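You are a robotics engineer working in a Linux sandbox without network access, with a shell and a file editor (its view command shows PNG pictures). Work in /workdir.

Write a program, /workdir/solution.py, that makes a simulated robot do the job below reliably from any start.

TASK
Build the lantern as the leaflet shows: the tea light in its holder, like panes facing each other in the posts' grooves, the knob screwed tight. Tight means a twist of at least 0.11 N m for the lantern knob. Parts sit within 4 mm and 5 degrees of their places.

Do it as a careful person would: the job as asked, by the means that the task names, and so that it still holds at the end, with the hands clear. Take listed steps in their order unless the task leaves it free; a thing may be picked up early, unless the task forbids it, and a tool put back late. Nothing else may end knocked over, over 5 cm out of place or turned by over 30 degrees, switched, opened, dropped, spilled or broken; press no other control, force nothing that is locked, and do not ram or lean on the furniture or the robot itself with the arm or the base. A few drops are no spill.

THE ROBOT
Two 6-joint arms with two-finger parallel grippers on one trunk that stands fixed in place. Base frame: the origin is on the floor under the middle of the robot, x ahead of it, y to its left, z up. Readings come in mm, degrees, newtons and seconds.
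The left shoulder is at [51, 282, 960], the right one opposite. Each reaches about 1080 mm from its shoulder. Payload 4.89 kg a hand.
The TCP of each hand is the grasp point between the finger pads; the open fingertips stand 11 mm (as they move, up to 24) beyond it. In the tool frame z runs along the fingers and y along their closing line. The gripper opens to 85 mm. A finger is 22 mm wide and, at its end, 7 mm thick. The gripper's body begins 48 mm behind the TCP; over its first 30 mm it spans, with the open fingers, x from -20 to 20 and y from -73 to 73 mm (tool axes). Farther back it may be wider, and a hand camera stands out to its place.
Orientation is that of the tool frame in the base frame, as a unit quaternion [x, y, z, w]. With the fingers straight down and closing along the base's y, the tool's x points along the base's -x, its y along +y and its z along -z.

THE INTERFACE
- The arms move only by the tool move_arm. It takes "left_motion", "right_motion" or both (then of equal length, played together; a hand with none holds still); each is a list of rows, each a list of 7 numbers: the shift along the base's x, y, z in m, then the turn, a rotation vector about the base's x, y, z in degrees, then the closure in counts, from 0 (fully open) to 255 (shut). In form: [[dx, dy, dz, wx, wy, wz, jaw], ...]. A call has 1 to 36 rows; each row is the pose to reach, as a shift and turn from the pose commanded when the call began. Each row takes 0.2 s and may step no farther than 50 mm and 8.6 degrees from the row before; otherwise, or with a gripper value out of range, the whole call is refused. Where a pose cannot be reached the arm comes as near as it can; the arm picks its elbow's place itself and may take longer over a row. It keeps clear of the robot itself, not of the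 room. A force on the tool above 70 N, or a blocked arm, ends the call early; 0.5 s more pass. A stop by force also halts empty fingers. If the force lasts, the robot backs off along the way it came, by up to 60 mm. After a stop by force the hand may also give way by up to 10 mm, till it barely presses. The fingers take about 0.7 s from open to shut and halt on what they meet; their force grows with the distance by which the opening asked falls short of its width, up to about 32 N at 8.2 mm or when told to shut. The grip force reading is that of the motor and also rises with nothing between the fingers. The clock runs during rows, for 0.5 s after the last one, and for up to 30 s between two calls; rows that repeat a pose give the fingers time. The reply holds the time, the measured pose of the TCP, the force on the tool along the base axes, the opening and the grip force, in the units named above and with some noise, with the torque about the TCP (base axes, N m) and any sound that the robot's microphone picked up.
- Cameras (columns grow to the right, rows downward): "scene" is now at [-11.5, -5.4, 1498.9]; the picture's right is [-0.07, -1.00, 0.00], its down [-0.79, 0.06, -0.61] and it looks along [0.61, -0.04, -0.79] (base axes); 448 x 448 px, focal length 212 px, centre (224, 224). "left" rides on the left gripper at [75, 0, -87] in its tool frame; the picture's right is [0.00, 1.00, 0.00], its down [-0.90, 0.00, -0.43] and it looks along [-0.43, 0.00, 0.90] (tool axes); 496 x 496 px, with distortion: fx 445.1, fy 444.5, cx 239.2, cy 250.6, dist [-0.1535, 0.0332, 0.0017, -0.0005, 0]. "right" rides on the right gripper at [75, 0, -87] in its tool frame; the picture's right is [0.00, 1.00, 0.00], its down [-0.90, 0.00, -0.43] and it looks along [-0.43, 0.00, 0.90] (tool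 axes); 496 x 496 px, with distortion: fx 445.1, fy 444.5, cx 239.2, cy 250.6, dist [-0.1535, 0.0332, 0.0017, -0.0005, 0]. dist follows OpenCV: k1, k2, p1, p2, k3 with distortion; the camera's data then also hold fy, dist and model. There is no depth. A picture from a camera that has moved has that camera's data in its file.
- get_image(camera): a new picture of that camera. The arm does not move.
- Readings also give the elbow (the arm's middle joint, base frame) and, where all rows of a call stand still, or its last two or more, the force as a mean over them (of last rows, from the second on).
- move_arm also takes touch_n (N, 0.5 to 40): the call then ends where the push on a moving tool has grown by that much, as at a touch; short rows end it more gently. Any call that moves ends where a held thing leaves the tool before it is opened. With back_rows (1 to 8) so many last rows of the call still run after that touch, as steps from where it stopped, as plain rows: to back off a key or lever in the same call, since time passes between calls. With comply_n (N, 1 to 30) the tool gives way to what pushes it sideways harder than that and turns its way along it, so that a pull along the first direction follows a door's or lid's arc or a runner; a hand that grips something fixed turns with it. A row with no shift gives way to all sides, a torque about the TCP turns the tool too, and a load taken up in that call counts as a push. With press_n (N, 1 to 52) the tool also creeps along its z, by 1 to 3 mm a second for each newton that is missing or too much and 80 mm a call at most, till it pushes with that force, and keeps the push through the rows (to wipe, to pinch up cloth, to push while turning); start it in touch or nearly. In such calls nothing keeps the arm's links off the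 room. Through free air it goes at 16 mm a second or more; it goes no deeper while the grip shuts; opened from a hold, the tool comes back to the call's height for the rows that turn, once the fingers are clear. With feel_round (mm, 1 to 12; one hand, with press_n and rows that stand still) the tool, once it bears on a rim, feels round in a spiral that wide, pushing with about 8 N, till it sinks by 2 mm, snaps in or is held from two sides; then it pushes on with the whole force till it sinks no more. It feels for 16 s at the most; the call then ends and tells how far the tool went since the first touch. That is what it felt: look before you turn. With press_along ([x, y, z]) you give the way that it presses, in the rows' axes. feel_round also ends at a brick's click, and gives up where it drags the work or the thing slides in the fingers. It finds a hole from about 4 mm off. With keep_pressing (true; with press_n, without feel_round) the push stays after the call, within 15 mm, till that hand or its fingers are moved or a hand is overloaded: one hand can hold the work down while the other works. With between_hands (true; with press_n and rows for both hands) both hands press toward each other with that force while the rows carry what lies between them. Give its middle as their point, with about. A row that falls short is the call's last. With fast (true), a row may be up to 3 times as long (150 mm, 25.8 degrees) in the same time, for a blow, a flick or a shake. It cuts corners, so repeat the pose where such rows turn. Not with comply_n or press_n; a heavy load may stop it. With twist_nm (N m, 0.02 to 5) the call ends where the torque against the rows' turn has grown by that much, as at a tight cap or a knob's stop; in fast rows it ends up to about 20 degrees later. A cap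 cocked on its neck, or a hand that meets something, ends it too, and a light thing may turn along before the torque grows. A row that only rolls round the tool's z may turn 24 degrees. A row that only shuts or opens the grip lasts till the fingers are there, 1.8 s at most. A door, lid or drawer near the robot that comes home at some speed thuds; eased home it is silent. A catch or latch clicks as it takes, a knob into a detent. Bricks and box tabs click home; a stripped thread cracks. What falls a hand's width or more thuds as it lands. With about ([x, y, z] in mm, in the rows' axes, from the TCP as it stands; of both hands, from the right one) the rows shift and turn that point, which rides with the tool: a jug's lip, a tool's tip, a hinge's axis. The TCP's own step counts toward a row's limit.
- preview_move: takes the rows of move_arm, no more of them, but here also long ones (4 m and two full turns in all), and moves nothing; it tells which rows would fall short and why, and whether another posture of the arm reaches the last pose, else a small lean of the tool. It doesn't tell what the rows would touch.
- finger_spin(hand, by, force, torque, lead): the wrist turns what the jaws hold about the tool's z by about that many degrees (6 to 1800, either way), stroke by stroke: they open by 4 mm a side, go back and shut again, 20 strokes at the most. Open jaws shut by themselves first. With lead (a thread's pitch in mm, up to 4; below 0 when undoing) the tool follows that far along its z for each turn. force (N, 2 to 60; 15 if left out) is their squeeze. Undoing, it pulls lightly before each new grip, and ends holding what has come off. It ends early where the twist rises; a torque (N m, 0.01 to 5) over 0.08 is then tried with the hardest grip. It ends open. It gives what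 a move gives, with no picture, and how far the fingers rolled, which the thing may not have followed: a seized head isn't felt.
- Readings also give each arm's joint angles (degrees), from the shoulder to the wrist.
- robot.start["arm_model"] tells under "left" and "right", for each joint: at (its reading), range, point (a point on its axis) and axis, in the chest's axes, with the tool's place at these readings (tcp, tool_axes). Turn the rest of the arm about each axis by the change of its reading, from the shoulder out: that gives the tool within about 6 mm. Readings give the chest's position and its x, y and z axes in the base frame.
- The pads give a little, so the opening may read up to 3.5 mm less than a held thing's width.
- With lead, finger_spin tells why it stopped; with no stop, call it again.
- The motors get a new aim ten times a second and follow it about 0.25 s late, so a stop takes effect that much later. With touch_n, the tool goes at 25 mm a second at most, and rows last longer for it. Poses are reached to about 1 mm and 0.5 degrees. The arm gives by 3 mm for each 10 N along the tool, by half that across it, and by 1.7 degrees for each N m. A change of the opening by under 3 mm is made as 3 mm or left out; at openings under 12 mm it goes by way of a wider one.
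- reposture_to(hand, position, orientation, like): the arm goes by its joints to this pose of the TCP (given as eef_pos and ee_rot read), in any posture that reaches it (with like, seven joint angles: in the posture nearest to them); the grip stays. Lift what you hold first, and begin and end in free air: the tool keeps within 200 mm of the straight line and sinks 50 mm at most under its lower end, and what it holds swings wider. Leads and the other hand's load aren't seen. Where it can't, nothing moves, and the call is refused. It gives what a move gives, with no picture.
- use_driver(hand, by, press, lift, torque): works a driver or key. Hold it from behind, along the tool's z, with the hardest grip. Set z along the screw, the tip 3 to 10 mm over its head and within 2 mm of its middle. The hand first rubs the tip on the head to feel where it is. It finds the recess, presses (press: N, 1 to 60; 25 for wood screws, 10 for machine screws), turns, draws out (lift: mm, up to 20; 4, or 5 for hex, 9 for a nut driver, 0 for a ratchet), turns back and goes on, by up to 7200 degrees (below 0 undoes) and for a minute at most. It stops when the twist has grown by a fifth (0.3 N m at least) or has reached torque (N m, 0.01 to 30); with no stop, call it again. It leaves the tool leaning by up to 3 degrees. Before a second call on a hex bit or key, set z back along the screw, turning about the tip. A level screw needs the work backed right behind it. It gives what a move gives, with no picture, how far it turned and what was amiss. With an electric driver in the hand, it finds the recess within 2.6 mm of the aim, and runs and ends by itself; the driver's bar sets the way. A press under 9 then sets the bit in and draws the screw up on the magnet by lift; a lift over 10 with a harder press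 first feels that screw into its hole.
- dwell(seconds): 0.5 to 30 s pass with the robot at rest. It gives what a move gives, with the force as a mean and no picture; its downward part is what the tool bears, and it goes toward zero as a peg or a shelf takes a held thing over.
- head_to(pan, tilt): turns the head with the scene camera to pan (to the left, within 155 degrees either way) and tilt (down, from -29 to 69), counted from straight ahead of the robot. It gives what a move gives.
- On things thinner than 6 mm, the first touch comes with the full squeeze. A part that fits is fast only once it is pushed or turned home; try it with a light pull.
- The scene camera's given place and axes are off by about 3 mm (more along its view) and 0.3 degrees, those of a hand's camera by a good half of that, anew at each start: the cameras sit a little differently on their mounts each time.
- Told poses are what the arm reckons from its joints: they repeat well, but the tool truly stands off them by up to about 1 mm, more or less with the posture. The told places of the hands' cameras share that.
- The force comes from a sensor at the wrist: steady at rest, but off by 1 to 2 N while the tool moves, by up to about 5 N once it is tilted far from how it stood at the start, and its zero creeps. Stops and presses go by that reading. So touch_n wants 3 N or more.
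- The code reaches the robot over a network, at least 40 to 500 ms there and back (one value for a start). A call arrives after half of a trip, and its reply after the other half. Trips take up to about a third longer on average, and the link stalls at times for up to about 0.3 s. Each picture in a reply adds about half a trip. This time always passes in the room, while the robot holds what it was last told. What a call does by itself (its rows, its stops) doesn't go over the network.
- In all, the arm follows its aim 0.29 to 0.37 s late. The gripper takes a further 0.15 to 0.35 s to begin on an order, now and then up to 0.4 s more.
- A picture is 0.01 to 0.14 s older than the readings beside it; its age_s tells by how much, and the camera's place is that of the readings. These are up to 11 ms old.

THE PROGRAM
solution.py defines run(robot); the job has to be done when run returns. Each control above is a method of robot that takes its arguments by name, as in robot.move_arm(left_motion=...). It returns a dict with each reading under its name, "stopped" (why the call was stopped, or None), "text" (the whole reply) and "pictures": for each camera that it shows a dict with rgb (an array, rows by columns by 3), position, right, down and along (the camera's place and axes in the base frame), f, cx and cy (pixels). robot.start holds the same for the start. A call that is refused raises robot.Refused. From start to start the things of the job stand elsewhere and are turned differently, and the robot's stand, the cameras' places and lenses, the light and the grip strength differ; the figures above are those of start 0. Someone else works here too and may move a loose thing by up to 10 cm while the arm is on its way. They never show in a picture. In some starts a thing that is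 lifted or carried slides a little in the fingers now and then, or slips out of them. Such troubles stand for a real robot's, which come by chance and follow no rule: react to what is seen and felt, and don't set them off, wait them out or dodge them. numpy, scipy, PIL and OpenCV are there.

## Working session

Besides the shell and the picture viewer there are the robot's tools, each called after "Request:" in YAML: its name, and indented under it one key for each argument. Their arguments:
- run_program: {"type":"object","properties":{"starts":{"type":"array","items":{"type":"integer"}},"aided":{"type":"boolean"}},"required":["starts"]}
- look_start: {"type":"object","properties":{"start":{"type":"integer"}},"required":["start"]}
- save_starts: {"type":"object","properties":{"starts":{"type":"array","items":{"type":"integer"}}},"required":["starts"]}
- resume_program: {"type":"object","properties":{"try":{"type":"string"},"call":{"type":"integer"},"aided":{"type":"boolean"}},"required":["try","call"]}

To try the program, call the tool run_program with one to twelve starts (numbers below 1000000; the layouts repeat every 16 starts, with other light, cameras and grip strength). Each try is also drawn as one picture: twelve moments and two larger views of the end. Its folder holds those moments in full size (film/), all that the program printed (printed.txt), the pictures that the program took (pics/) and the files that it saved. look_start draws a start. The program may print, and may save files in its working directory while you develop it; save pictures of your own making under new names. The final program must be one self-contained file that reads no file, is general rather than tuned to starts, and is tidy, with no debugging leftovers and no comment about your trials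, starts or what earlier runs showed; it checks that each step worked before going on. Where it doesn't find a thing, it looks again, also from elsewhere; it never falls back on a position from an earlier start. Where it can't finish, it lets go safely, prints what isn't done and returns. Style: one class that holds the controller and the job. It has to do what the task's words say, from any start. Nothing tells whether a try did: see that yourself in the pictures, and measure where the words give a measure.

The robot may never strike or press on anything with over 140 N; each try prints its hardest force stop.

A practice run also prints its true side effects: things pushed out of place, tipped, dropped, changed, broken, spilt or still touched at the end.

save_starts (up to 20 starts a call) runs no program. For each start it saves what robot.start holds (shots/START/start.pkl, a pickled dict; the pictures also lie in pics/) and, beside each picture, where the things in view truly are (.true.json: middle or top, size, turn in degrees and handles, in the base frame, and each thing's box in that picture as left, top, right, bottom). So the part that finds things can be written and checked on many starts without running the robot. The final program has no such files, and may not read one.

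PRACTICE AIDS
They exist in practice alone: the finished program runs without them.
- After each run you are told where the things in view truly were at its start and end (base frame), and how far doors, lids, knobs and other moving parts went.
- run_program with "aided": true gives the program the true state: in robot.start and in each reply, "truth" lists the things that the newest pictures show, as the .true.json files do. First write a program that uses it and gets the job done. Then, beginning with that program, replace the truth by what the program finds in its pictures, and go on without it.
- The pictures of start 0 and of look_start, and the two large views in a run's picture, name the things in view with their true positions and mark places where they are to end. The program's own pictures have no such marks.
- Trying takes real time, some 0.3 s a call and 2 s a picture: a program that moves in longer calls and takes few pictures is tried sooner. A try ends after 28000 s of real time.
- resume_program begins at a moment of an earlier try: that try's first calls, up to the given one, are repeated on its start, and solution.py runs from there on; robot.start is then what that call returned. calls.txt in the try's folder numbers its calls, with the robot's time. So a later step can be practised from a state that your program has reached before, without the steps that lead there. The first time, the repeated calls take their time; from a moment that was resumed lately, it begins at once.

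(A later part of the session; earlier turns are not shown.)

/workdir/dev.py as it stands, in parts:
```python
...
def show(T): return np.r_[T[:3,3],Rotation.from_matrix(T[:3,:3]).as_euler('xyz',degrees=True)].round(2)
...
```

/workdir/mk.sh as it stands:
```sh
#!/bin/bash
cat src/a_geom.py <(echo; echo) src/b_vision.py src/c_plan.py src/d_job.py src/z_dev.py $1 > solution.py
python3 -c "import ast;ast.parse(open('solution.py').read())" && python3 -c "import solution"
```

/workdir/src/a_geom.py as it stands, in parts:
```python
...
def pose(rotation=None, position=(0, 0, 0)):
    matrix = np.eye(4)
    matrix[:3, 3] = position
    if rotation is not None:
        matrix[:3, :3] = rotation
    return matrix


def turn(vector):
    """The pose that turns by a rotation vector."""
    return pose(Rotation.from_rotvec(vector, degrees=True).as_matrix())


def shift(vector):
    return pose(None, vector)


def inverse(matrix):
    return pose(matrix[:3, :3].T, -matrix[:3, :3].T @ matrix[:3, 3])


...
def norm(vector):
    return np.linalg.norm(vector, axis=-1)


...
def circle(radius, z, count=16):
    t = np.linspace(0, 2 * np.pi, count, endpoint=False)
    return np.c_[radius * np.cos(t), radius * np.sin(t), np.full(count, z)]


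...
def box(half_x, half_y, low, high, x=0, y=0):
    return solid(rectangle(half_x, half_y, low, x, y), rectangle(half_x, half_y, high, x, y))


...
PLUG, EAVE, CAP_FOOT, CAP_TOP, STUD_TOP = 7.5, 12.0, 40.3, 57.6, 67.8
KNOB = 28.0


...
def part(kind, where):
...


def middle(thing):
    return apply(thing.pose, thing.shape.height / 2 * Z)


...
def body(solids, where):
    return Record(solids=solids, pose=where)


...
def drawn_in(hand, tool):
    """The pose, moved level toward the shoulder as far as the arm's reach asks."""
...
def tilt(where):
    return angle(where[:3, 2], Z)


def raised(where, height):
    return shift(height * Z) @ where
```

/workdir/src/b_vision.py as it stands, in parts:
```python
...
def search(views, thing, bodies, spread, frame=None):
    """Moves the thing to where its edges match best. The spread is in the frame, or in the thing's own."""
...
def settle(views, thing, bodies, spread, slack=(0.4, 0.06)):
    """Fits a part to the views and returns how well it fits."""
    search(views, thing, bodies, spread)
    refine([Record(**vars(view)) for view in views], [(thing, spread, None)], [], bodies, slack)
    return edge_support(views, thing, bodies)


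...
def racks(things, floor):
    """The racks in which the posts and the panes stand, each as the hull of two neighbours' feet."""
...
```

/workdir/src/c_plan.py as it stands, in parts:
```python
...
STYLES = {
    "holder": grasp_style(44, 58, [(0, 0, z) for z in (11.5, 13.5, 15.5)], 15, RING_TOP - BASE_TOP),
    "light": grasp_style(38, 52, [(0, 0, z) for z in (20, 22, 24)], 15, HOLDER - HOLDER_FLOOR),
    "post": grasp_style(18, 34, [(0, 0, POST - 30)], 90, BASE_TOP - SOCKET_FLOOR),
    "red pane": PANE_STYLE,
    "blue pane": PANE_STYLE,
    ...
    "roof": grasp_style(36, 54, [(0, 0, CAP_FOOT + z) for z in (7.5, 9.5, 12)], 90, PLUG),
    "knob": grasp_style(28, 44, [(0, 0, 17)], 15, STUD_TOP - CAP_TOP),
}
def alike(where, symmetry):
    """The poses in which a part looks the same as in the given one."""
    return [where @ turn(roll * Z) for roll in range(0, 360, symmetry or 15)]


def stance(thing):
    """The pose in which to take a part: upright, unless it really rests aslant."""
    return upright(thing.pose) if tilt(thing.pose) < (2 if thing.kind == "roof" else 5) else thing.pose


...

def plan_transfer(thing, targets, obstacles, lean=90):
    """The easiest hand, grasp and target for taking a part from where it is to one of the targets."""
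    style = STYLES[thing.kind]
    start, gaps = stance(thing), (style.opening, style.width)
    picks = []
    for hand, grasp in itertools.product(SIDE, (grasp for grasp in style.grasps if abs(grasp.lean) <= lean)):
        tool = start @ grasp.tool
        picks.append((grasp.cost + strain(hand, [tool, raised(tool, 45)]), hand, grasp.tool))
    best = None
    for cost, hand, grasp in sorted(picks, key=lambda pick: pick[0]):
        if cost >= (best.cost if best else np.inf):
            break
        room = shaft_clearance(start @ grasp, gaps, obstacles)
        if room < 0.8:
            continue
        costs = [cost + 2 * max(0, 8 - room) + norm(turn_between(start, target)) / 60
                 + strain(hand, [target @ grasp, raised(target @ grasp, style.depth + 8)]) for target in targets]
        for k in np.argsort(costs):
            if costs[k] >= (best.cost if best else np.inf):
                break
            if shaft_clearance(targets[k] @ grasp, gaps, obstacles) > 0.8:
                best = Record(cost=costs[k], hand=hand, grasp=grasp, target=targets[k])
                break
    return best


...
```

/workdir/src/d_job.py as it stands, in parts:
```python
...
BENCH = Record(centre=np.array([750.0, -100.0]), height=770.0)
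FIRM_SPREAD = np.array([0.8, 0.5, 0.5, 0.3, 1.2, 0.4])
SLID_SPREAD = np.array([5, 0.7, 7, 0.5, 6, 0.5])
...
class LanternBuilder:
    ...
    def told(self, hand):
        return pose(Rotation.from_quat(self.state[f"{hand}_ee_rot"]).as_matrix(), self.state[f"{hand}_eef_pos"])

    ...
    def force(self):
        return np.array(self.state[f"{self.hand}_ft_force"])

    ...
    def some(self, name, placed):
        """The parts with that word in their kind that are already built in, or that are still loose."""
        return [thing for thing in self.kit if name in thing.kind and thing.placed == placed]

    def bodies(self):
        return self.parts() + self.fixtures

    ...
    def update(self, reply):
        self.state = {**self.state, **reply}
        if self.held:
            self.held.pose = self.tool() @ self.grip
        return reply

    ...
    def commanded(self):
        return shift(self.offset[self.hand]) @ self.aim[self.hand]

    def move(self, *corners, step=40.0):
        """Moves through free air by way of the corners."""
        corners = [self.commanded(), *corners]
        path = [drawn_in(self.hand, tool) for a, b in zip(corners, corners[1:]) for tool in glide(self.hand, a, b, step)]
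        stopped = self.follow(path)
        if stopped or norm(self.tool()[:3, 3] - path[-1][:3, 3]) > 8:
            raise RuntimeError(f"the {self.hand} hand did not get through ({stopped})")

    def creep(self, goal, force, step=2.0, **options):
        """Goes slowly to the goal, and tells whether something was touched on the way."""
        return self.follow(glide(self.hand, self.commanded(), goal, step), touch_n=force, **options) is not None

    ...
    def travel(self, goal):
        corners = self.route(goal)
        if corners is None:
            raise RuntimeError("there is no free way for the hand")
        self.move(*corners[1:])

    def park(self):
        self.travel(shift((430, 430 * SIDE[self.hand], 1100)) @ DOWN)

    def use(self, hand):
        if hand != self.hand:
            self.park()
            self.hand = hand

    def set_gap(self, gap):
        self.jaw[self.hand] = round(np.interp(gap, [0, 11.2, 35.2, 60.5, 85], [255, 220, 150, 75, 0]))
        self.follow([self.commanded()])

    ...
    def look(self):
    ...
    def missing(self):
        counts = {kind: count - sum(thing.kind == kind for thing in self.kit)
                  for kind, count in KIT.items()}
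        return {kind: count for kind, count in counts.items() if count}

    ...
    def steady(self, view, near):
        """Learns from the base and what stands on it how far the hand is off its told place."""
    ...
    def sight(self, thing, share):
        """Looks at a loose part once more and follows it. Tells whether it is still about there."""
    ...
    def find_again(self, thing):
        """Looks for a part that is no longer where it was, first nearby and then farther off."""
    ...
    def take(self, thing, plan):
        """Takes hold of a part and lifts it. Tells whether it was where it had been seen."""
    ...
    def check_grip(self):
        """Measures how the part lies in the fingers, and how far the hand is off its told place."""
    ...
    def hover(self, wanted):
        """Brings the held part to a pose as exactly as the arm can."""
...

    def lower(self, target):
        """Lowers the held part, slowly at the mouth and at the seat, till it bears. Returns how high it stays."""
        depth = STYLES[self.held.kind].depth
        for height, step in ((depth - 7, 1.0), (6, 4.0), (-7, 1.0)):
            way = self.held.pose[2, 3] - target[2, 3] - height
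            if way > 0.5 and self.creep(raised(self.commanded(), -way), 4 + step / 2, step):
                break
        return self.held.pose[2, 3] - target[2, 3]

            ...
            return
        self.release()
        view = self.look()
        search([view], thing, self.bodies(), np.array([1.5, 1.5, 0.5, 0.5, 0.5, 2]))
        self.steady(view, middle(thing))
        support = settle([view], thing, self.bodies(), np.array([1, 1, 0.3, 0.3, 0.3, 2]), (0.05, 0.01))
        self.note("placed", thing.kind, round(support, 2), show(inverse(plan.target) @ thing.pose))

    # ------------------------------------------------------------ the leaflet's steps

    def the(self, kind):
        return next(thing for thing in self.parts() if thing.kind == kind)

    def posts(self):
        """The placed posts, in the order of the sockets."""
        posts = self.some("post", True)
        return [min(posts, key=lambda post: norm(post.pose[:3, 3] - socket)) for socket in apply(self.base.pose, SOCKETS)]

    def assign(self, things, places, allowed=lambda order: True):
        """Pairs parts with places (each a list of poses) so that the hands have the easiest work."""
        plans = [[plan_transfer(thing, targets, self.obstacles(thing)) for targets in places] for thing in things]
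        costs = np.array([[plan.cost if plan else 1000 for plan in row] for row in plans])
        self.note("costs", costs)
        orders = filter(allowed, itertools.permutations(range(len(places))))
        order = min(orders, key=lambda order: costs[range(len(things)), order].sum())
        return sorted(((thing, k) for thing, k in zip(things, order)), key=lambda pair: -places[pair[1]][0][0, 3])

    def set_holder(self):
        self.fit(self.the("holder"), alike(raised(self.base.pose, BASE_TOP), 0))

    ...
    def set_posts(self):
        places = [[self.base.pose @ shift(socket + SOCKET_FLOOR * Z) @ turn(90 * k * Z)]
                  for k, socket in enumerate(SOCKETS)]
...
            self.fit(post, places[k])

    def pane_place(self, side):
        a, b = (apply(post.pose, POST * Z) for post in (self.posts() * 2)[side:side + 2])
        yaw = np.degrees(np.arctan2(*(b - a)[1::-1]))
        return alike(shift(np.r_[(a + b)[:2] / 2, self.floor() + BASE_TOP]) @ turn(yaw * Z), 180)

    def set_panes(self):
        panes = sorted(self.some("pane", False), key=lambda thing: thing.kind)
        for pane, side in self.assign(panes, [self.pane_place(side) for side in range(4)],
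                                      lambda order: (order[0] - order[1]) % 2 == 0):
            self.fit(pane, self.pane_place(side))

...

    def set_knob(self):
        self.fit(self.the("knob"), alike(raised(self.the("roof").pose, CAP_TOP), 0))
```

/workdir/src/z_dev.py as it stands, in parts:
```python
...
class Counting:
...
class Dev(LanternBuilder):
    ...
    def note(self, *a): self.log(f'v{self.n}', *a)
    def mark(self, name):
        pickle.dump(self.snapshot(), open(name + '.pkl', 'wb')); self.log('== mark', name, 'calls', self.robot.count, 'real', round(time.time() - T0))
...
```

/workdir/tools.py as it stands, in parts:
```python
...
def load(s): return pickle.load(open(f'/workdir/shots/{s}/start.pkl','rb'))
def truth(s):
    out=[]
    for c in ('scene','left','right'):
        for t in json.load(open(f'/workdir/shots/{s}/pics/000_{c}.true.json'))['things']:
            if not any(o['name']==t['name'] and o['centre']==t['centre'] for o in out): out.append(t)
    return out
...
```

```bash
cd /workdir && python3 - <<'E'
s=open('src/a_geom.py').read()
s=s.replace("KNOB = 28.0\n","KNOB, THREAD, PITCH, RACK = 28.0, 5.3, 1.0, 22.0\n")
open('src/a_geom.py','w').write(s)
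s=open('src/c_plan.py').read()
s=s.replace('''15, STUD_TOP - CAP_TOP),''','''15, STUD_TOP - CAP_TOP - THREAD),''')
s=s.replace("def plan_transfer(thing, targets, obstacles, lean=90):","def plan_transfer(thing, targets, obstacles, depth, lean=90):")
s=s.replace("raised(target @ grasp, style.depth + 8)","raised(target @ grasp, depth + 8)")
s=s.replace("best = Record(cost=costs[k], hand=hand, grasp=grasp, target=targets[k])","best = Record(cost=costs[k], hand=hand, grasp=grasp, target=targets[k], depth=depth)")
open('src/c_plan.py','w').write(s)
s=open('src/d_job.py').read()
a=s.index("    def lower(self"); b=s.index("    # ------------------------------------------------------------ the leaflet's steps")
s=s[:a]+'''    def lower(self, target, depth):
        """Lowers the held part, slowly at the mouth and at the seat, till it bears. Returns how high it stays."""
        for height, step in ((depth - 7, 1.0), (6, 4.0), (-7, 1.0)):
            way = self.held.pose[2, 3] - target[2, 3] - height
            if way > 0.5 and self.creep(raised(self.commanded(), -way), 4 + step / 2, step):
                break
        return self.held.pose[2, 3] - target[2, 3]

    def insert(self, target, depth):
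        """Sets the held part into its place, trying round about it if it catches on the rim."""
        self.travel(drawn_in(self.hand, raised(target, depth + 28) @ inverse(self.grip)))
        self.check_grip()
        self.move(raised(target, depth + 8) @ inverse(self.grip), step=15.0)
        self.check_grip()
        for miss in np.vstack([np.zeros(3), circle(0.9, 0, 6), circle(1.8, 0, 10)]):
            self.hover(shift(miss) @ raised(target, depth + 3))
            height = self.lower(target, depth)
            self.note("tap", miss, "height", round(height, 1), self.held.pose[:2, 3] - target[:2, 3], self.force())
            if height < min(3.0, depth / 2):
                return
            self.move(raised(self.commanded(), depth + 4 - height), step=8.0)
        raise RuntimeError(f"the {self.held.kind} would not go in")

    def release(self):
        thing, self.held = self.held, None
        self.set_gap(STYLES[thing.kind].opening)
        self.move(raised(self.commanded(), 50), step=15.0)

    def carry(self, thing, targets, depth):
        """Takes a loose part and sets it into one of the targets."""
        for _ in range(4):
            plan = plan_transfer(thing, targets, self.obstacles(thing), depth)
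            if plan is None:
                raise RuntimeError(f"the {thing.kind} is out of reach")
            self.note("plan", thing.kind, plan.hand, round(plan.cost), show(thing.pose @ plan.grasp), show(plan.target))
            if self.take(thing, plan):
                break
            self.find_again(thing)
        else:
            raise RuntimeError(f"the {thing.kind} could not be taken")
        self.insert(plan.target, depth)
        self.release()
        view = self.look()
        search([view], thing, self.bodies(), np.array([1.5, 1.5, 0.5, 0.5, 0.5, 2]))
        self.steady(view, middle(thing))
        support = settle([view], thing, self.bodies(), np.array([1, 1, 0.3, 0.3, 0.3, 2]), (0.05, 0.01))
        self.note("placed", thing.kind, round(support, 2), show(inverse(plan.target) @ thing.pose))

    def stopover(self, thing, targets, slots):
        """The cost of the easiest way to the targets, and the rack slot that it goes by, if any."""
        obstacles, depth = self.obstacles(thing), STYLES[thing.kind].depth
        direct = plan_transfer(thing, targets, obstacles, depth)
        ways = [(direct.cost if direct else 1000, None)]
        for slot in slots if ways[0][0] > 60 else []:
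            clear = [other for other in obstacles if norm(other.pose[:3, 3] - slot[:3, 3]) > 5]
            first = plan_transfer(thing, alike(slot, 180), clear, RACK)
            second = first and plan_transfer(part(thing.kind, first.target), targets, clear, depth)
            if second:
                ways.append((20 + first.cost + second.cost, first.target))
        return min(ways, key=lambda way: way[0])

    def fit(self, thing, targets, slots=()):
        """Builds a part in, by way of a free slot in its rack if no one grasp serves from where it stands."""
        free = [slot for slot in slots if all(norm(other.pose[:3, 3] - slot[:3, 3]) > 10 for other in self.kit)]
        slot = self.stopover(thing, targets, free)[1]
        if slot is not None:
            self.carry(thing, [slot], RACK)
        self.carry(thing, targets, STYLES[thing.kind].depth)
        thing.placed = True

'''+s[b:]
a=s.index("    def assign(self"); b=s.index("    def set_holder")
s=s[:a]+'''    def assign(self, things, places, slots, allowed=lambda order: True):
        """Pairs parts with places (each a list of poses) so that the hands have the easiest work.

        Parts that go straight to their place come first, and of them those for the far side.
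        """
        ways = [[self.stopover(thing, targets, slots) for targets in places] for thing in things]
        self.note("costs", [[round(way[0]) for way in row] for row in ways])
        orders = filter(allowed, itertools.permutations(range(len(places))))
        order = min(orders, key=lambda order: sum(row[k][0] for row, k in zip(ways, order)))
        turns = sorted(range(len(things)), key=lambda n: (ways[n][order[n]][1] is not None, -places[order[n]][0][0, 3]))
        return [(things[n], order[n]) for n in turns]

'''+s[b:]
s=s.replace('''        for post, k in self.assign(self.some("post", False), places):
            self.fit(post, places[k])''','''        posts = self.some("post", False)
        slots = [stance(post) @ turn(roll * Z) for post in posts for roll in (0, 90)]
        for post, k in self.assign(posts, places, slots):
            self.fit(post, places[k], slots)''')
s=s.replace('''        for pane, side in self.assign(panes, [self.pane_place(side) for side in range(4)],
                                      lambda order: (order[0] - order[1]) % 2 == 0):
            self.fit(pane, self.pane_place(side))''','''        slots = [stance(pane) for pane in panes]
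        for pane, side in self.assign(panes, [self.pane_place(side) for side in range(4)], slots,
                                      lambda order: (order[0] - order[1]) % 2 == 0):
            self.fit(pane, self.pane_place(side), slots)''')
a=s.index("    def set_knob")
s=s[:a]+'''    def set_knob(self):
        self.fit(self.the("knob"), alike(raised(self.the("roof").pose, CAP_TOP + THREAD), 0))

    def tighten_knob(self):
        knob, roof = self.the("knob"), self.the("roof")
        plan = plan_transfer(knob, [stance(knob)], self.obstacles(knob), 0, lean=0)
        if plan is None:
            raise RuntimeError("the knob is out of reach")
        self.use(plan.hand)
        self.set_gap(STYLES["knob"].opening)
        self.travel(drawn_in(self.hand, raised(stance(knob) @ plan.grasp, 45)))
        self.sight(knob, 0.5)
        stops = 0
        for _ in range(8):
            self.move(stance(knob) @ plan.grasp, step=9.0)
            reply = self.update(self.robot.finger_spin(hand=self.hand, by=540, force=15, torque=TWIST, lead=PITCH))
            self.aim[self.hand] = self.told(self.hand)
            self.set_gap(STYLES["knob"].opening)
            view = self.look()
            settle([view], roof, self.bodies(), np.array([1, 1, 0.5, 0.5, 0.5, 2]), (0.05, 0.01))
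            settle([view], knob, self.bodies(), np.array([0.7, 0.7, 1.5, 0.3, 0.3, 1e-3]), (0.05, 0.01))
            height = (inverse(roof.pose) @ knob.pose)[2, 3] - CAP_TOP
            self.note("spin", reply["fingers rolled"], reply["stopped"], round(height, 1), show(roof.pose))
            stops = stops + 1 if "twist" in (reply["stopped"] or "") else 0
            if stops == 2:
                break
        self.move(raised(self.commanded(), 60), step=15.0)
        self.park()

'''
s=s.replace("FIRM_SPREAD = ","TWIST = 0.17\nFIRM_SPREAD = ",1)
open('src/d_job.py','w').write(s)
E
cat > e6.py <<'E'
def run(robot):
    b = Dev(Counting(robot))
    try:
        for step in ('survey','set_holder','set_light','set_posts','set_panes','set_frame','set_roof','set_knob','tighten_knob'):
            getattr(b,step)(); b.mark(step)
    except RuntimeError as e:
        print('TROUBLE', e); b.look()
    b.mark('end')
E
./mk.sh e6.py; cat > t5.py <<'E'
from dev import *
import sys
N={'frame':'lantern top frame','roof':'lantern roof','holder':'tea light holder','light':'battery tea light','knob':'lantern knob','post':'lantern post','red pane':'berry pane','blue pane':'blue flower pane'}
def from_truth(s):
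    T=truth(s); b=LanternBuilder(Record(start=load(s))); b.surveyed=True
    c=[t for t in T if t['name']=='lantern base'][0]['centre']; b.base=part('base',shift([c[0],c[1],769]))
    for k,n in N.items():
        for t in T:
            if t['name']==n: b.kit.append(part(k,shift([*t['centre'][:2],round(t['centre'][2]-t['size'][2]/2)])@turn(t['yaw']*Z)))
    b.fixtures=[body([box(77, 40, 0, 22), box(40, 77, 0, 22)], b.base.pose)]+racks(b.kit,769)
    return b
if __name__=='__main__':
  for s in map(int,sys.argv[1:]):
    b=from_truth(s); b.note=lambda *a:0; out=[]
    if b.missing(): print(s,'missing',b.missing())
    def carry(thing,targets,depth):
        plan=plan_transfer(thing,targets,b.obstacles(thing),depth)
        out.append(f"{thing.kind[:4]}{'*' if depth==RACK else ''}:"+(f"{plan.hand[0]}{round(tilt(turn(180*X)@plan.target@plan.grasp))}({plan.cost:.0f})" if plan else 'NONE'))
        thing.pose=plan.target if plan else targets[0]
    b.carry=carry; t=time.time()
    for step in ('set_holder','set_light','set_posts','set_panes','set_frame','set_roof','set_knob'):
        try: getattr(b,step)()
        except Exception as e: out.append(step+'?')
    print(s,round(time.time()-t),' '.join(out))
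E
python3 t5.py 0 1 2 3 4 5 6 7 8 9 10 11 12 13 14 15
```

```text
0 10 hold:r0(8) ligh:r0(0) post:r0(4) post:r0(6) post:r0(1) post:l0(1) blue:r0(13) red :l0(10) red :l8(22) blue:l0(8) fram:r0(13) roof:r0(5) knob:r8(15)
1 32 hold:r0(5) ligh:r0(0) post:r0(11) post:r8(19) post:r0(4) post:r0(5) blue:r8(23) blue:l32(58) red :l32(51) red *:l40(56) red :r8(32) fram:r0(13) roof:r0(6) knob:r8(15)
2 13 hold:r0(5) ligh:r0(0) post:r0(12) post:r0(12) post:r0(1) post:l0(1) blue:r16(31) red :l8(19) red :l16(35) blue:l0(16) fram:r0(13) roof:r0(1) knob:r0(9)
3 13 hold:r0(9) ligh:r0(0) post:r0(4) post:r0(4) post:r0(1) post:l0(1) blue:r0(9) red :l0(14) red :r0(20) blue:l0(13) fram:r0(13) roof:r0(9) knob:r16(37)
4 9 hold:r0(5) ligh:l0(0) post:l0(5) post:l0(4) post:r0(4) post:l0(1) blue:l0(5) red :l0(5) red :l0(5) blue:l0(5) fram:r0(13) roof:r0(1) knob:r0(5)
5 13 hold:r0(5) ligh:r0(13) post:r0(4) post:r0(4) post:r0(1) post:l0(1) red :l0(14) blue:r0(6) blue:l0(5) red :l0(4) fram:r0(13) roof:r0(1) knob:r0(0)
6 14 hold:r0(5) ligh:r0(0) post:r0(12) post:r0(12) post:r0(1) post:l0(1) blue:r16(31) red :l8(19) red :l16(35) blue:l0(16) fram:r0(13) roof:r0(12) knob:r8(17)
7 12 hold:l0(5) ligh:l0(3) post:r0(19) post:l0(10) post:l0(5) post:l0(1) blue:l8(24) red :l0(8) red :l8(21) blue:l0(5) fram:r0(16) roof:r8(16) knob:l24(45)
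8 34 hold:r0(5) ligh:r0(0) post:r8(16) post:r8(17) post:r0(1) post:l0(12) blue:r24(49) red :l40(62) red :l32(56) blue:l24(45) fram:r0(16) roof:r8(19) knob:NONE
9 11 hold:r0(9) ligh:r0(0) post:r0(4) post:r0(7) post:l0(2) post:l0(1) red :l0(9) blue:l0(5) blue:l0(9) red :l0(5) fram:r0(13) roof:r0(1) knob:r16(27)
10 13 hold:r0(5) ligh:r0(0) post:r0(10) post:l0(14) post:l0(9) post:l0(1) red :l24(37) blue:l0(12) blue:l8(24) red :l0(10) fram:r0(16) roof:r0(2) knob:r0(13)
11 missing {'knob': 1}
11 10 hold:r0(5) ligh:r0(0) post:r0(4) post:r0(6) post:r0(1) post:l0(1) blue:r0(13) red :l0(10) red :l8(22) blue:l0(8) fram:r0(13) roof:r0(3) set_knob?
12 10 hold:r0(5) ligh:r0(0) post:r0(4) post:r0(6) post:r0(1) post:l0(1) blue:r0(13) red :l0(10) red :l8(22) blue:l0(8) fram:r0(13) roof:r0(1) knob:r0(7)
13 11 hold:r0(5) ligh:l0(7) post:r0(19) post:l0(10) post:l0(5) post:l0(1) blue:l8(24) red :l0(8) red :l8(21) blue:l0(5) fram:r0(16) roof:r8(18) knob:r8(20)
14 12 hold:r0(5) ligh:r0(0) post:r0(4) post:r0(6) post:r0(1) post:l0(1) blue:r0(13) red :l0(10) red :l8(22) blue:l0(8) fram:r0(13) roof:r8(22) knob:r8(21)
15 11 hold:r0(5) ligh:r0(0) post:r0(4) post:r0(6) post:r0(1) post:l0(1) blue:r0(13) red :l0(10) red :l8(22) blue:l0(8) fram:r0(13) roof:r0(3) knob:r0(8)
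```

```bash
cd /workdir && ls && wc -l src/*.py && cat mk.sh e6.py e7.py && cat src/a_geom.py
```

```text
dev.py
e1.py
e2.py
e3.py
e4.py
e5.py
e6.py
e7.py
lib.py
mk.sh
pics
reach.py
runs
shots
solution.py
src
start0
t1.py
t2.py
t3.py
t4.py
t5.py
tmp
tools.py
  333 src/a_geom.py
  344 src/b_vision.py
  118 src/c_plan.py
  460 src/d_job.py
   42 src/z_dev.py
 1297 total
#!/bin/bash
cat src/a_geom.py <(echo; echo) src/b_vision.py src/c_plan.py src/d_job.py src/z_dev.py $1 > solution.py
python3 -c "import ast;ast.parse(open('solution.py').read())" && python3 -c "import solution"
def run(robot):
    b = Dev(Counting(robot))
    try:
        for step in ('survey','set_holder','set_light','set_posts','set_panes','set_frame','set_roof','set_knob','tighten_knob'):
            getattr(b,step)(); b.mark(step)
    except RuntimeError as e:
        print('TROUBLE', e); b.look()
    b.mark('end')
def run(robot):
    b = restore(Dev(Counting(robot,367)),'/workdir/runs/011_start32/end.pkl')
    h=b.hand; knob=b.the('knob'); roof=b.the('roof')
    def see():
        v=b.look(); s=settle([v],knob,b.bodies(),np.array([1,1,2,2,2,1e-3]),(.05,.01)); s2=settle([v],roof,b.bodies(),np.array([1,1,1,1,1,3]),(.05,.01)); print('knob',round(s,2),show(inverse(roof.pose)@knob.pose),'roof',show(roof.pose))
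    def tell(r): print([l for l in r['text'].split('\n') if not l.startswith(('left_','right_','chest','head','left j','right j'))], r['stopped'], r[h+'_eef_pos'], r[h+'_ee_rot'], r[h+'_ft_force'], r[h+'_ft_torque'], r[h+'_finger_gap'], r[h+'_joint angles'][-1])
    def centre():
        goal=shift(np.r_[knob.pose[:2,3],knob.pose[2,3]+17+18])@pointing(0,0)
        b.move(goal,step=10)
    for tq in (0.16,0.16):
        see(); centre()
        tell(b.update(b.robot.finger_spin(hand=h,by=540,force=15,torque=tq,lead=1.0))); b.aim[h]=b.told(h)
    see(); centre(); b.set_gap(0); tell(b.state)
    for k in range(10):
        b.follow([b.commanded()@turn(2*Z)]); b.follow([b.commanded()]*3); print(k, b.state[h+'_ft_torque'], b.state[h+'_joint angles'][-1])
        if abs(b.state[h+'_ft_torque'][2])>.3: break
    b.set_gap(44); see()
    b.move(raised(b.commanded(),60))
    b.mark('end')
"""Builds the lantern kit: holder, tea light, posts, panes, top frame, roof, knob.

Lengths are in mm, angles in degrees, poses are 4 x 4 matrices in the robot's base frame.
A part's own frame has its origin in the middle of its underside and z up.
"""
import itertools
from functools import lru_cache
from types import SimpleNamespace as Record

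import cv2
import numpy as np
from scipy import ndimage
from scipy.spatial import ConvexHull
from scipy.spatial.transform import Rotation

X, Y, Z = np.eye(3)


# ---------------------------------------------------------------- poses

def pose(rotation=None, position=(0, 0, 0)):
    matrix = np.eye(4)
    matrix[:3, 3] = position
    if rotation is not None:
        matrix[:3, :3] = rotation
    return matrix


def turn(vector):
    """The pose that turns by a rotation vector."""
    return pose(Rotation.from_rotvec(vector, degrees=True).as_matrix())


def shift(vector):
    return pose(None, vector)


def inverse(matrix):
    return pose(matrix[:3, :3].T, -matrix[:3, :3].T @ matrix[:3, 3])


def apply(matrix, points):
    return np.asarray(points, float) @ matrix[:3, :3].T + matrix[:3, 3]


def turn_between(a, b):
    """The rotation vector, in base axes, that takes pose a's axes to pose b's."""
    return Rotation.from_matrix(b[:3, :3] @ a[:3, :3].T).as_rotvec(degrees=True)


def nudge(step, pivot=np.zeros(3)):
    """The pose that turns by step[3:] about a pivot and shifts by step[:3]."""
    return shift(pivot + step[:3]) @ turn(step[3:]) @ shift(-pivot)


def norm(vector):
    return np.linalg.norm(vector, axis=-1)


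def angle(a, b):
    return np.degrees(np.arccos(np.clip(a @ b / norm(a) / norm(b), -1, 1)))


def wrap(degrees):
    return (degrees + 180) % 360 - 180


DOWN = turn(180 * Y)


# ---------------------------------------------------------------- shapes

def rectangle(half_x, half_y, z, x=0, y=0):
    return np.array([[x + a * half_x, y + b * half_y, z]
                     for a, b in ((-1, -1), (1, -1), (1, 1), (-1, 1))], float)


def circle(radius, z, count=16):
    t = np.linspace(0, 2 * np.pi, count, endpoint=False)
    return np.c_[radius * np.cos(t), radius * np.sin(t), np.full(count, z)]


def solid(*corners):
    """A convex body: its corners, and its faces as rows (normal, offset)."""
    corners = np.vstack(corners)
    hull = ConvexHull(corners)
    return Record(corners=corners, triangles=hull.simplices,
                  faces=np.unique(hull.equations.round(5), axis=0))


def box(half_x, half_y, low, high, x=0, y=0):
    return solid(rectangle(half_x, half_y, low, x, y), rectangle(half_x, half_y, high, x, y))


def drum(radius, low, high):
    return solid(circle(radius, low), circle(radius, high))


def skin(solids, spacing):
    """Points spread over the surface of some solids."""
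    points = []
    for piece in solids:
        for a, b, c in piece.corners[piece.triangles]:
            n = int(max(norm(a - b), norm(b - c), norm(c - a)) / spacing) + 1
            i, j = np.triu_indices(n + 1)
            points.append(a + np.outer(i, b - a) / n + np.outer(n - j, c - a) / n)
    points = np.vstack(points)
    return points[np.unique(np.round(points / spacing * 1.5), axis=0, return_index=True)[1]]


def line(a, b, spacing=3.0):
    """Samples along a straight edge, as rows (point, tangent)."""
    a, b = np.asarray(a, float), np.asarray(b, float)
    length = norm(b - a)
    count = max(3, int(length / spacing))
    margin = min(1.5, length / 3) / length
    points = a + np.outer(np.linspace(margin, 1 - margin, count), b - a)
    return np.c_[points, np.tile((b - a) / length, (count, 1))]


def loop(corners, spacing=3.0):
    return np.vstack([line(a, b, spacing) for a, b in zip(corners, np.roll(corners, -1, 0))])


def rungs(lower, upper, spacing=4.0):
    return np.vstack([line(a, b, spacing) for a, b in zip(lower, upper)])


def ring(radius, z):
    points = circle(radius, z, int(radius * 2.5))
    return np.c_[points, np.cross(Z, points) / radius]


def shape(colour, solids, edges, height, symmetry, barrels=(), painted=None):
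    """A part's model.

    It looks alike after each turn by `symmetry` degrees (0 if round). Barrels (radius, low, high)
    add the outlines of round walls; `painted` lists the solids that bear its colour, if not all do.
    """
    return Record(colour=colour, solids=solids, edges=np.vstack(edges), height=height, symmetry=symmetry,
                  barrels=barrels, skin=skin(solids, 6), paint=skin(painted or solids, 4))


SOCKETS = rectangle(50, 50, 0)
BASE_TOP, RING_TOP, SOCKET_FLOOR = 24.0, 28.0, 6.0
HOLDER, HOLDER_FLOOR, LIGHT = 15.0, 2.8, 23.6
POST, PANE, FRAME, POCKET = 135.0, 105.0, 17.0, 11.0
PLUG, EAVE, CAP_FOOT, CAP_TOP, STUD_TOP = 7.5, 12.0, 40.3, 57.6, 67.8
KNOB, THREAD, PITCH, RACK = 28.0, 5.3, 1.0, 22.0


def post_shape():
    side = 8.85
    outline = np.array([(-side, -side), (side, -side), (side, -2.3), (4, -2.3), (4, 2.3), (side, 2.3),
                        (side, side), (2.3, side), (2.3, 4), (-2.3, 4), (-2.3, side), (-side, side)])
    low, high = (np.c_[outline, np.full(12, z)] for z in (0, POST))
    outer = np.abs(outline).max(1) == side
    rounded_top = high * (0.975, 0.975, 0.998)
    edges = [loop(rounded_top, 1.5), loop(rectangle(side, side, 0), 2), rungs(low[outer], high[outer], 6)]
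    return shape("white", [box(8.7, 8.7, 0, POST - 0.2)], edges, POST, 360)


def pane_shape(colour):
    low, high = rectangle(45, 1.5, 0), rectangle(45, 1.5, PANE)
    border = [box(45, 1.5, PANE - 9, PANE), box(4, 1.5, 20, PANE, x=-41), box(4, 1.5, 20, PANE, x=41)]
    prints = [loop([(-35, y, 10), (35, y, 10), (35, y, PANE - 10), (-35, y, PANE - 10)], 5) for y in (-1.5, 1.5)]
    ends = [line((x, -1.2, z), (x, 1.2, z), 0.4) for x in (-45, 45) for z in (0, PANE)]
    edges = [loop(low), loop(high), rungs(low, high)] + prints + ends
    return shape(colour, [box(45, 1.5, 0, PANE)], edges, PANE, 180, painted=border)


SHAPES = {
    "base": shape("brown", [box(66, 66, 0, BASE_TOP), drum(27, BASE_TOP, RING_TOP)],
                  [loop(rectangle(65.85, 65.85, BASE_TOP), 4)]
                  + [loop(rectangle(9.5, 9.5, BASE_TOP, x, y), 2.5) for x, y, _ in SOCKETS], BASE_TOP, 90),
    "holder": shape("gold", [drum(22, 0, HOLDER)], [ring(22, HOLDER), ring(19.75, HOLDER), ring(22, 0)],
                    HOLDER, 0, [(22, 1, HOLDER - 1)]),
    "light": shape("white", [drum(18.9, 0, LIGHT), drum(4, LIGHT, 41)], [ring(18.85, LIGHT), ring(18.85, 0)],
                   LIGHT, 0, [(18.9, 1, LIGHT - 1)], [drum(18.9, 0, LIGHT)]),
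    "post": post_shape(),
    "red pane": pane_shape("red"),
    "blue pane": pane_shape("blue"),
    "frame": shape("brown", [box(66, 14, 0, FRAME, y=s * 52) for s in (-1, 1)]
                   + [box(14, 66, 0, FRAME, x=s * 52) for s in (-1, 1)],
                   [loop(rectangle(half, half, z)) for half in (65.85, 38.1) for z in (0, FRAME)]
                   + [rungs(rectangle(66, 66, 0), rectangle(66, 66, FRAME))], FRAME, 90),
    "roof": shape("green", [box(37, 37, 0, PLUG), box(18, 18, CAP_FOOT, CAP_TOP), drum(2.8, CAP_TOP, STUD_TOP),
                            solid(rectangle(70, 70, PLUG), rectangle(70, 70, EAVE), rectangle(18, 18, CAP_FOOT))],
                  [loop(rectangle(69.8, 69.8, EAVE), 4), loop(rectangle(69.8, 69.8, PLUG), 4),
                   loop(rectangle(17.8, 17.8, CAP_TOP), 2),
                   rungs(rectangle(17.8, 17.8, CAP_FOOT), rectangle(17.8, 17.8, CAP_TOP), 2)],
                  CAP_TOP, 90, [(2.8, CAP_TOP, STUD_TOP)]),
    "knob": shape("gold", [drum(9, 0, 11), solid(circle(9, 11), circle(14, 13), circle(14, 24.5), circle(9, KNOB))],
                  [ring(14, 24.5), ring(14, 13), ring(9, 0)], KNOB, 0, [(14, 13, 24.5), (9, 0, 11)]),
}


def part(kind, where):
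    return Record(kind=kind, shape=SHAPES[kind], solids=SHAPES[kind].solids, pose=where, placed=False)


def middle(thing):
    return apply(thing.pose, thing.shape.height / 2 * Z)


def tip_reach(gap):
    """How far the fingertips stand beyond the TCP."""
    return np.interp(gap, [20, 27, 43, 60, 85], [24.2, 24.0, 22.1, 18.8, 11.0])


@lru_cache(maxsize=None)
def gripper(gap):
    """The hand's solids in the tool frame: fingers and palm, then camera and wrist."""
    tip, half = tip_reach(gap), gap / 2
    fingers = [solid(rectangle(15, 23, -49), rectangle(20, 43, -85), rectangle(38, 38, -105))]
    for s in (-1, 1):
        def slab(half_x, inner, outer, z):
            return rectangle(half_x, (outer - inner) / 2, z, y=s * (inner + outer) / 2)
        fingers += [solid(slab(11, half, half + 7.5, tip), slab(11, half, half + 7.5, tip - 38)),
                    solid(slab(8, half + 7, half + 14, tip - 6), slab(8, half + 7, half + 14, tip - 38)),
                    solid(slab(15, half + 2, half + 18, tip - 37), slab(17, half + 2, half + 34, tip - 45),
                          slab(20, 6, 65 + gap / 10, -70 - gap / 4), slab(20, 6, 45, -95))]
    rear = [box(34, 14, -125, -84, x=66), box(14, 19, -123, -85, x=-43), drum(42, -290, -105)]
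    return Record(fingers=fingers, solids=fingers + rear)


@lru_cache(maxsize=None)
def gripper_skin(gap):
    return skin(gripper(gap).solids, 7)


def body(solids, where):
    return Record(solids=solids, pose=where)


def hidden(eye, points, bodies):
    """Which points some body (anything with solids and a pose) hides from the eye."""
    result = np.zeros(len(points), bool)
    for other in bodies:
        local = inverse(other.pose)
        start, ends = apply(local, eye), apply(local, points)
        for piece in other.solids:
            normals, offsets = piece.faces[:, :3], piece.faces[:, 3] + 0.15
            a, b = normals @ start + offsets, ends @ normals.T + offsets
            with np.errstate(divide="ignore", invalid="ignore"):
                crossing = a / (a - b)
            enter = np.where(a > 0, np.where(b < a, crossing, np.inf), 0).max(1)
            leave = np.where((a <= 0) & (b > 0), crossing, 1).min(1)
            result |= enter < leave
    return result


def clearance(points, bodies):
    """A lower bound, up to 20 mm, on the distance from the points to the bodies; negative inside."""
    least, low, high = 20.0, points.min(0) - 20, points.max(0) + 20
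    for other in bodies:
        for piece in other.solids:
            corners = apply(other.pose, piece.corners)
            if np.all(corners.min(0) < high) and np.all(corners.max(0) > low):
                near = points[np.all((points > corners.min(0) - 20) & (points < corners.max(0) + 20), 1)]
                if len(near):
                    local = apply(inverse(other.pose), near)
                    least = min(least, (local @ piece.faces[:, :3].T + piece.faces[:, 3]).max(1).min())
    return least


# ---------------------------------------------------------------- the arms

SIDE = {"left": 1, "right": -1}
FULL_STRETCH, FULL_ROLL = 806.0, 170.0
CAMERA = shift((75, 0, -87.5)) @ turn(-25.5 * Y) @ turn(90 * Z)


def shoulder(hand):
    return np.array([60.0, 420.0 * SIDE[hand], 960.0])


def posture(hand, tool):
    """How far the arm stretches for a pose of the tool, and how far its wrist rolls."""
    wrist = tool[:3, 3] - 242 * tool[:3, 2] - shoulder(hand)
    heading = np.arctan2(wrist[1], wrist[0]) + SIDE[hand] * np.arcsin(134 / max(norm(wrist[:2]), 135))
    ahead = np.array([np.cos(heading), np.sin(heading), 0])
    link = np.cross(tool[:3, 2], np.cross(Z, ahead))
    link /= norm(link)
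    forearm_end = wrist - 100 * link
    roll = np.arctan2(np.cross(tool[:3, 0], link) @ tool[:3, 2], -link @ tool[:3, 0])
    return np.hypot(forearm_end @ ahead, forearm_end[2]), np.degrees(roll)


def reachable(hand, tool):
    stretch, roll = posture(hand, tool)
    return 280 < stretch < FULL_STRETCH and abs(roll) < FULL_ROLL


def drawn_in(hand, tool):
    """The pose, moved level toward the shoulder as far as the arm's reach asks."""
    inward = (shoulder(hand) - tool[:3, 3]) * (1, 1, 0)
    for _ in range(20):
        excess = posture(hand, tool)[0] - FULL_STRETCH
        if excess < 0:
            break
        tool = shift((excess + 1) * inward / norm(inward)) @ tool
    return tool


def glide(hand, start, goal, step):
    """Poses at most a step apart from start to goal, turning the way that the wrist can."""
    rolls = np.array([posture(hand, end)[1] for end in (start, goal)])
    if abs(rolls[1] - rolls[0]) < 20:
        rolls[:] = 0
    first, last = (end @ turn(-roll * Z) for end, roll in zip((start, goal), rolls))
    way, swing = goal[:3, 3] - start[:3, 3], turn_between(first, last)
    count = 1 + int(max(norm(way) / step, (norm(swing) + abs(rolls[1] - rolls[0])) / min(7.0, step / 3)))
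    return [pose((turn(t * swing) @ first @ turn(np.interp(t, (0, 1), rolls) * Z))[:3, :3], start[:3, 3] + t * way)
            for t in np.arange(1, count + 1) / count]


def pointing(yaw, lean):
    """The tool turned down, then leant about its closing line and turned about the vertical."""
    return turn(yaw * Z) @ turn(-lean * Y) @ DOWN


def upright(where):
    """The same place and heading without any tilt."""
    return shift(where[:3, 3]) @ turn(np.degrees(np.arctan2(where[1, 0], where[0, 0])) * Z)


def tilt(where):
    return angle(where[:3, 2], Z)


def raised(where, height):
    return shift(height * Z) @ where
```

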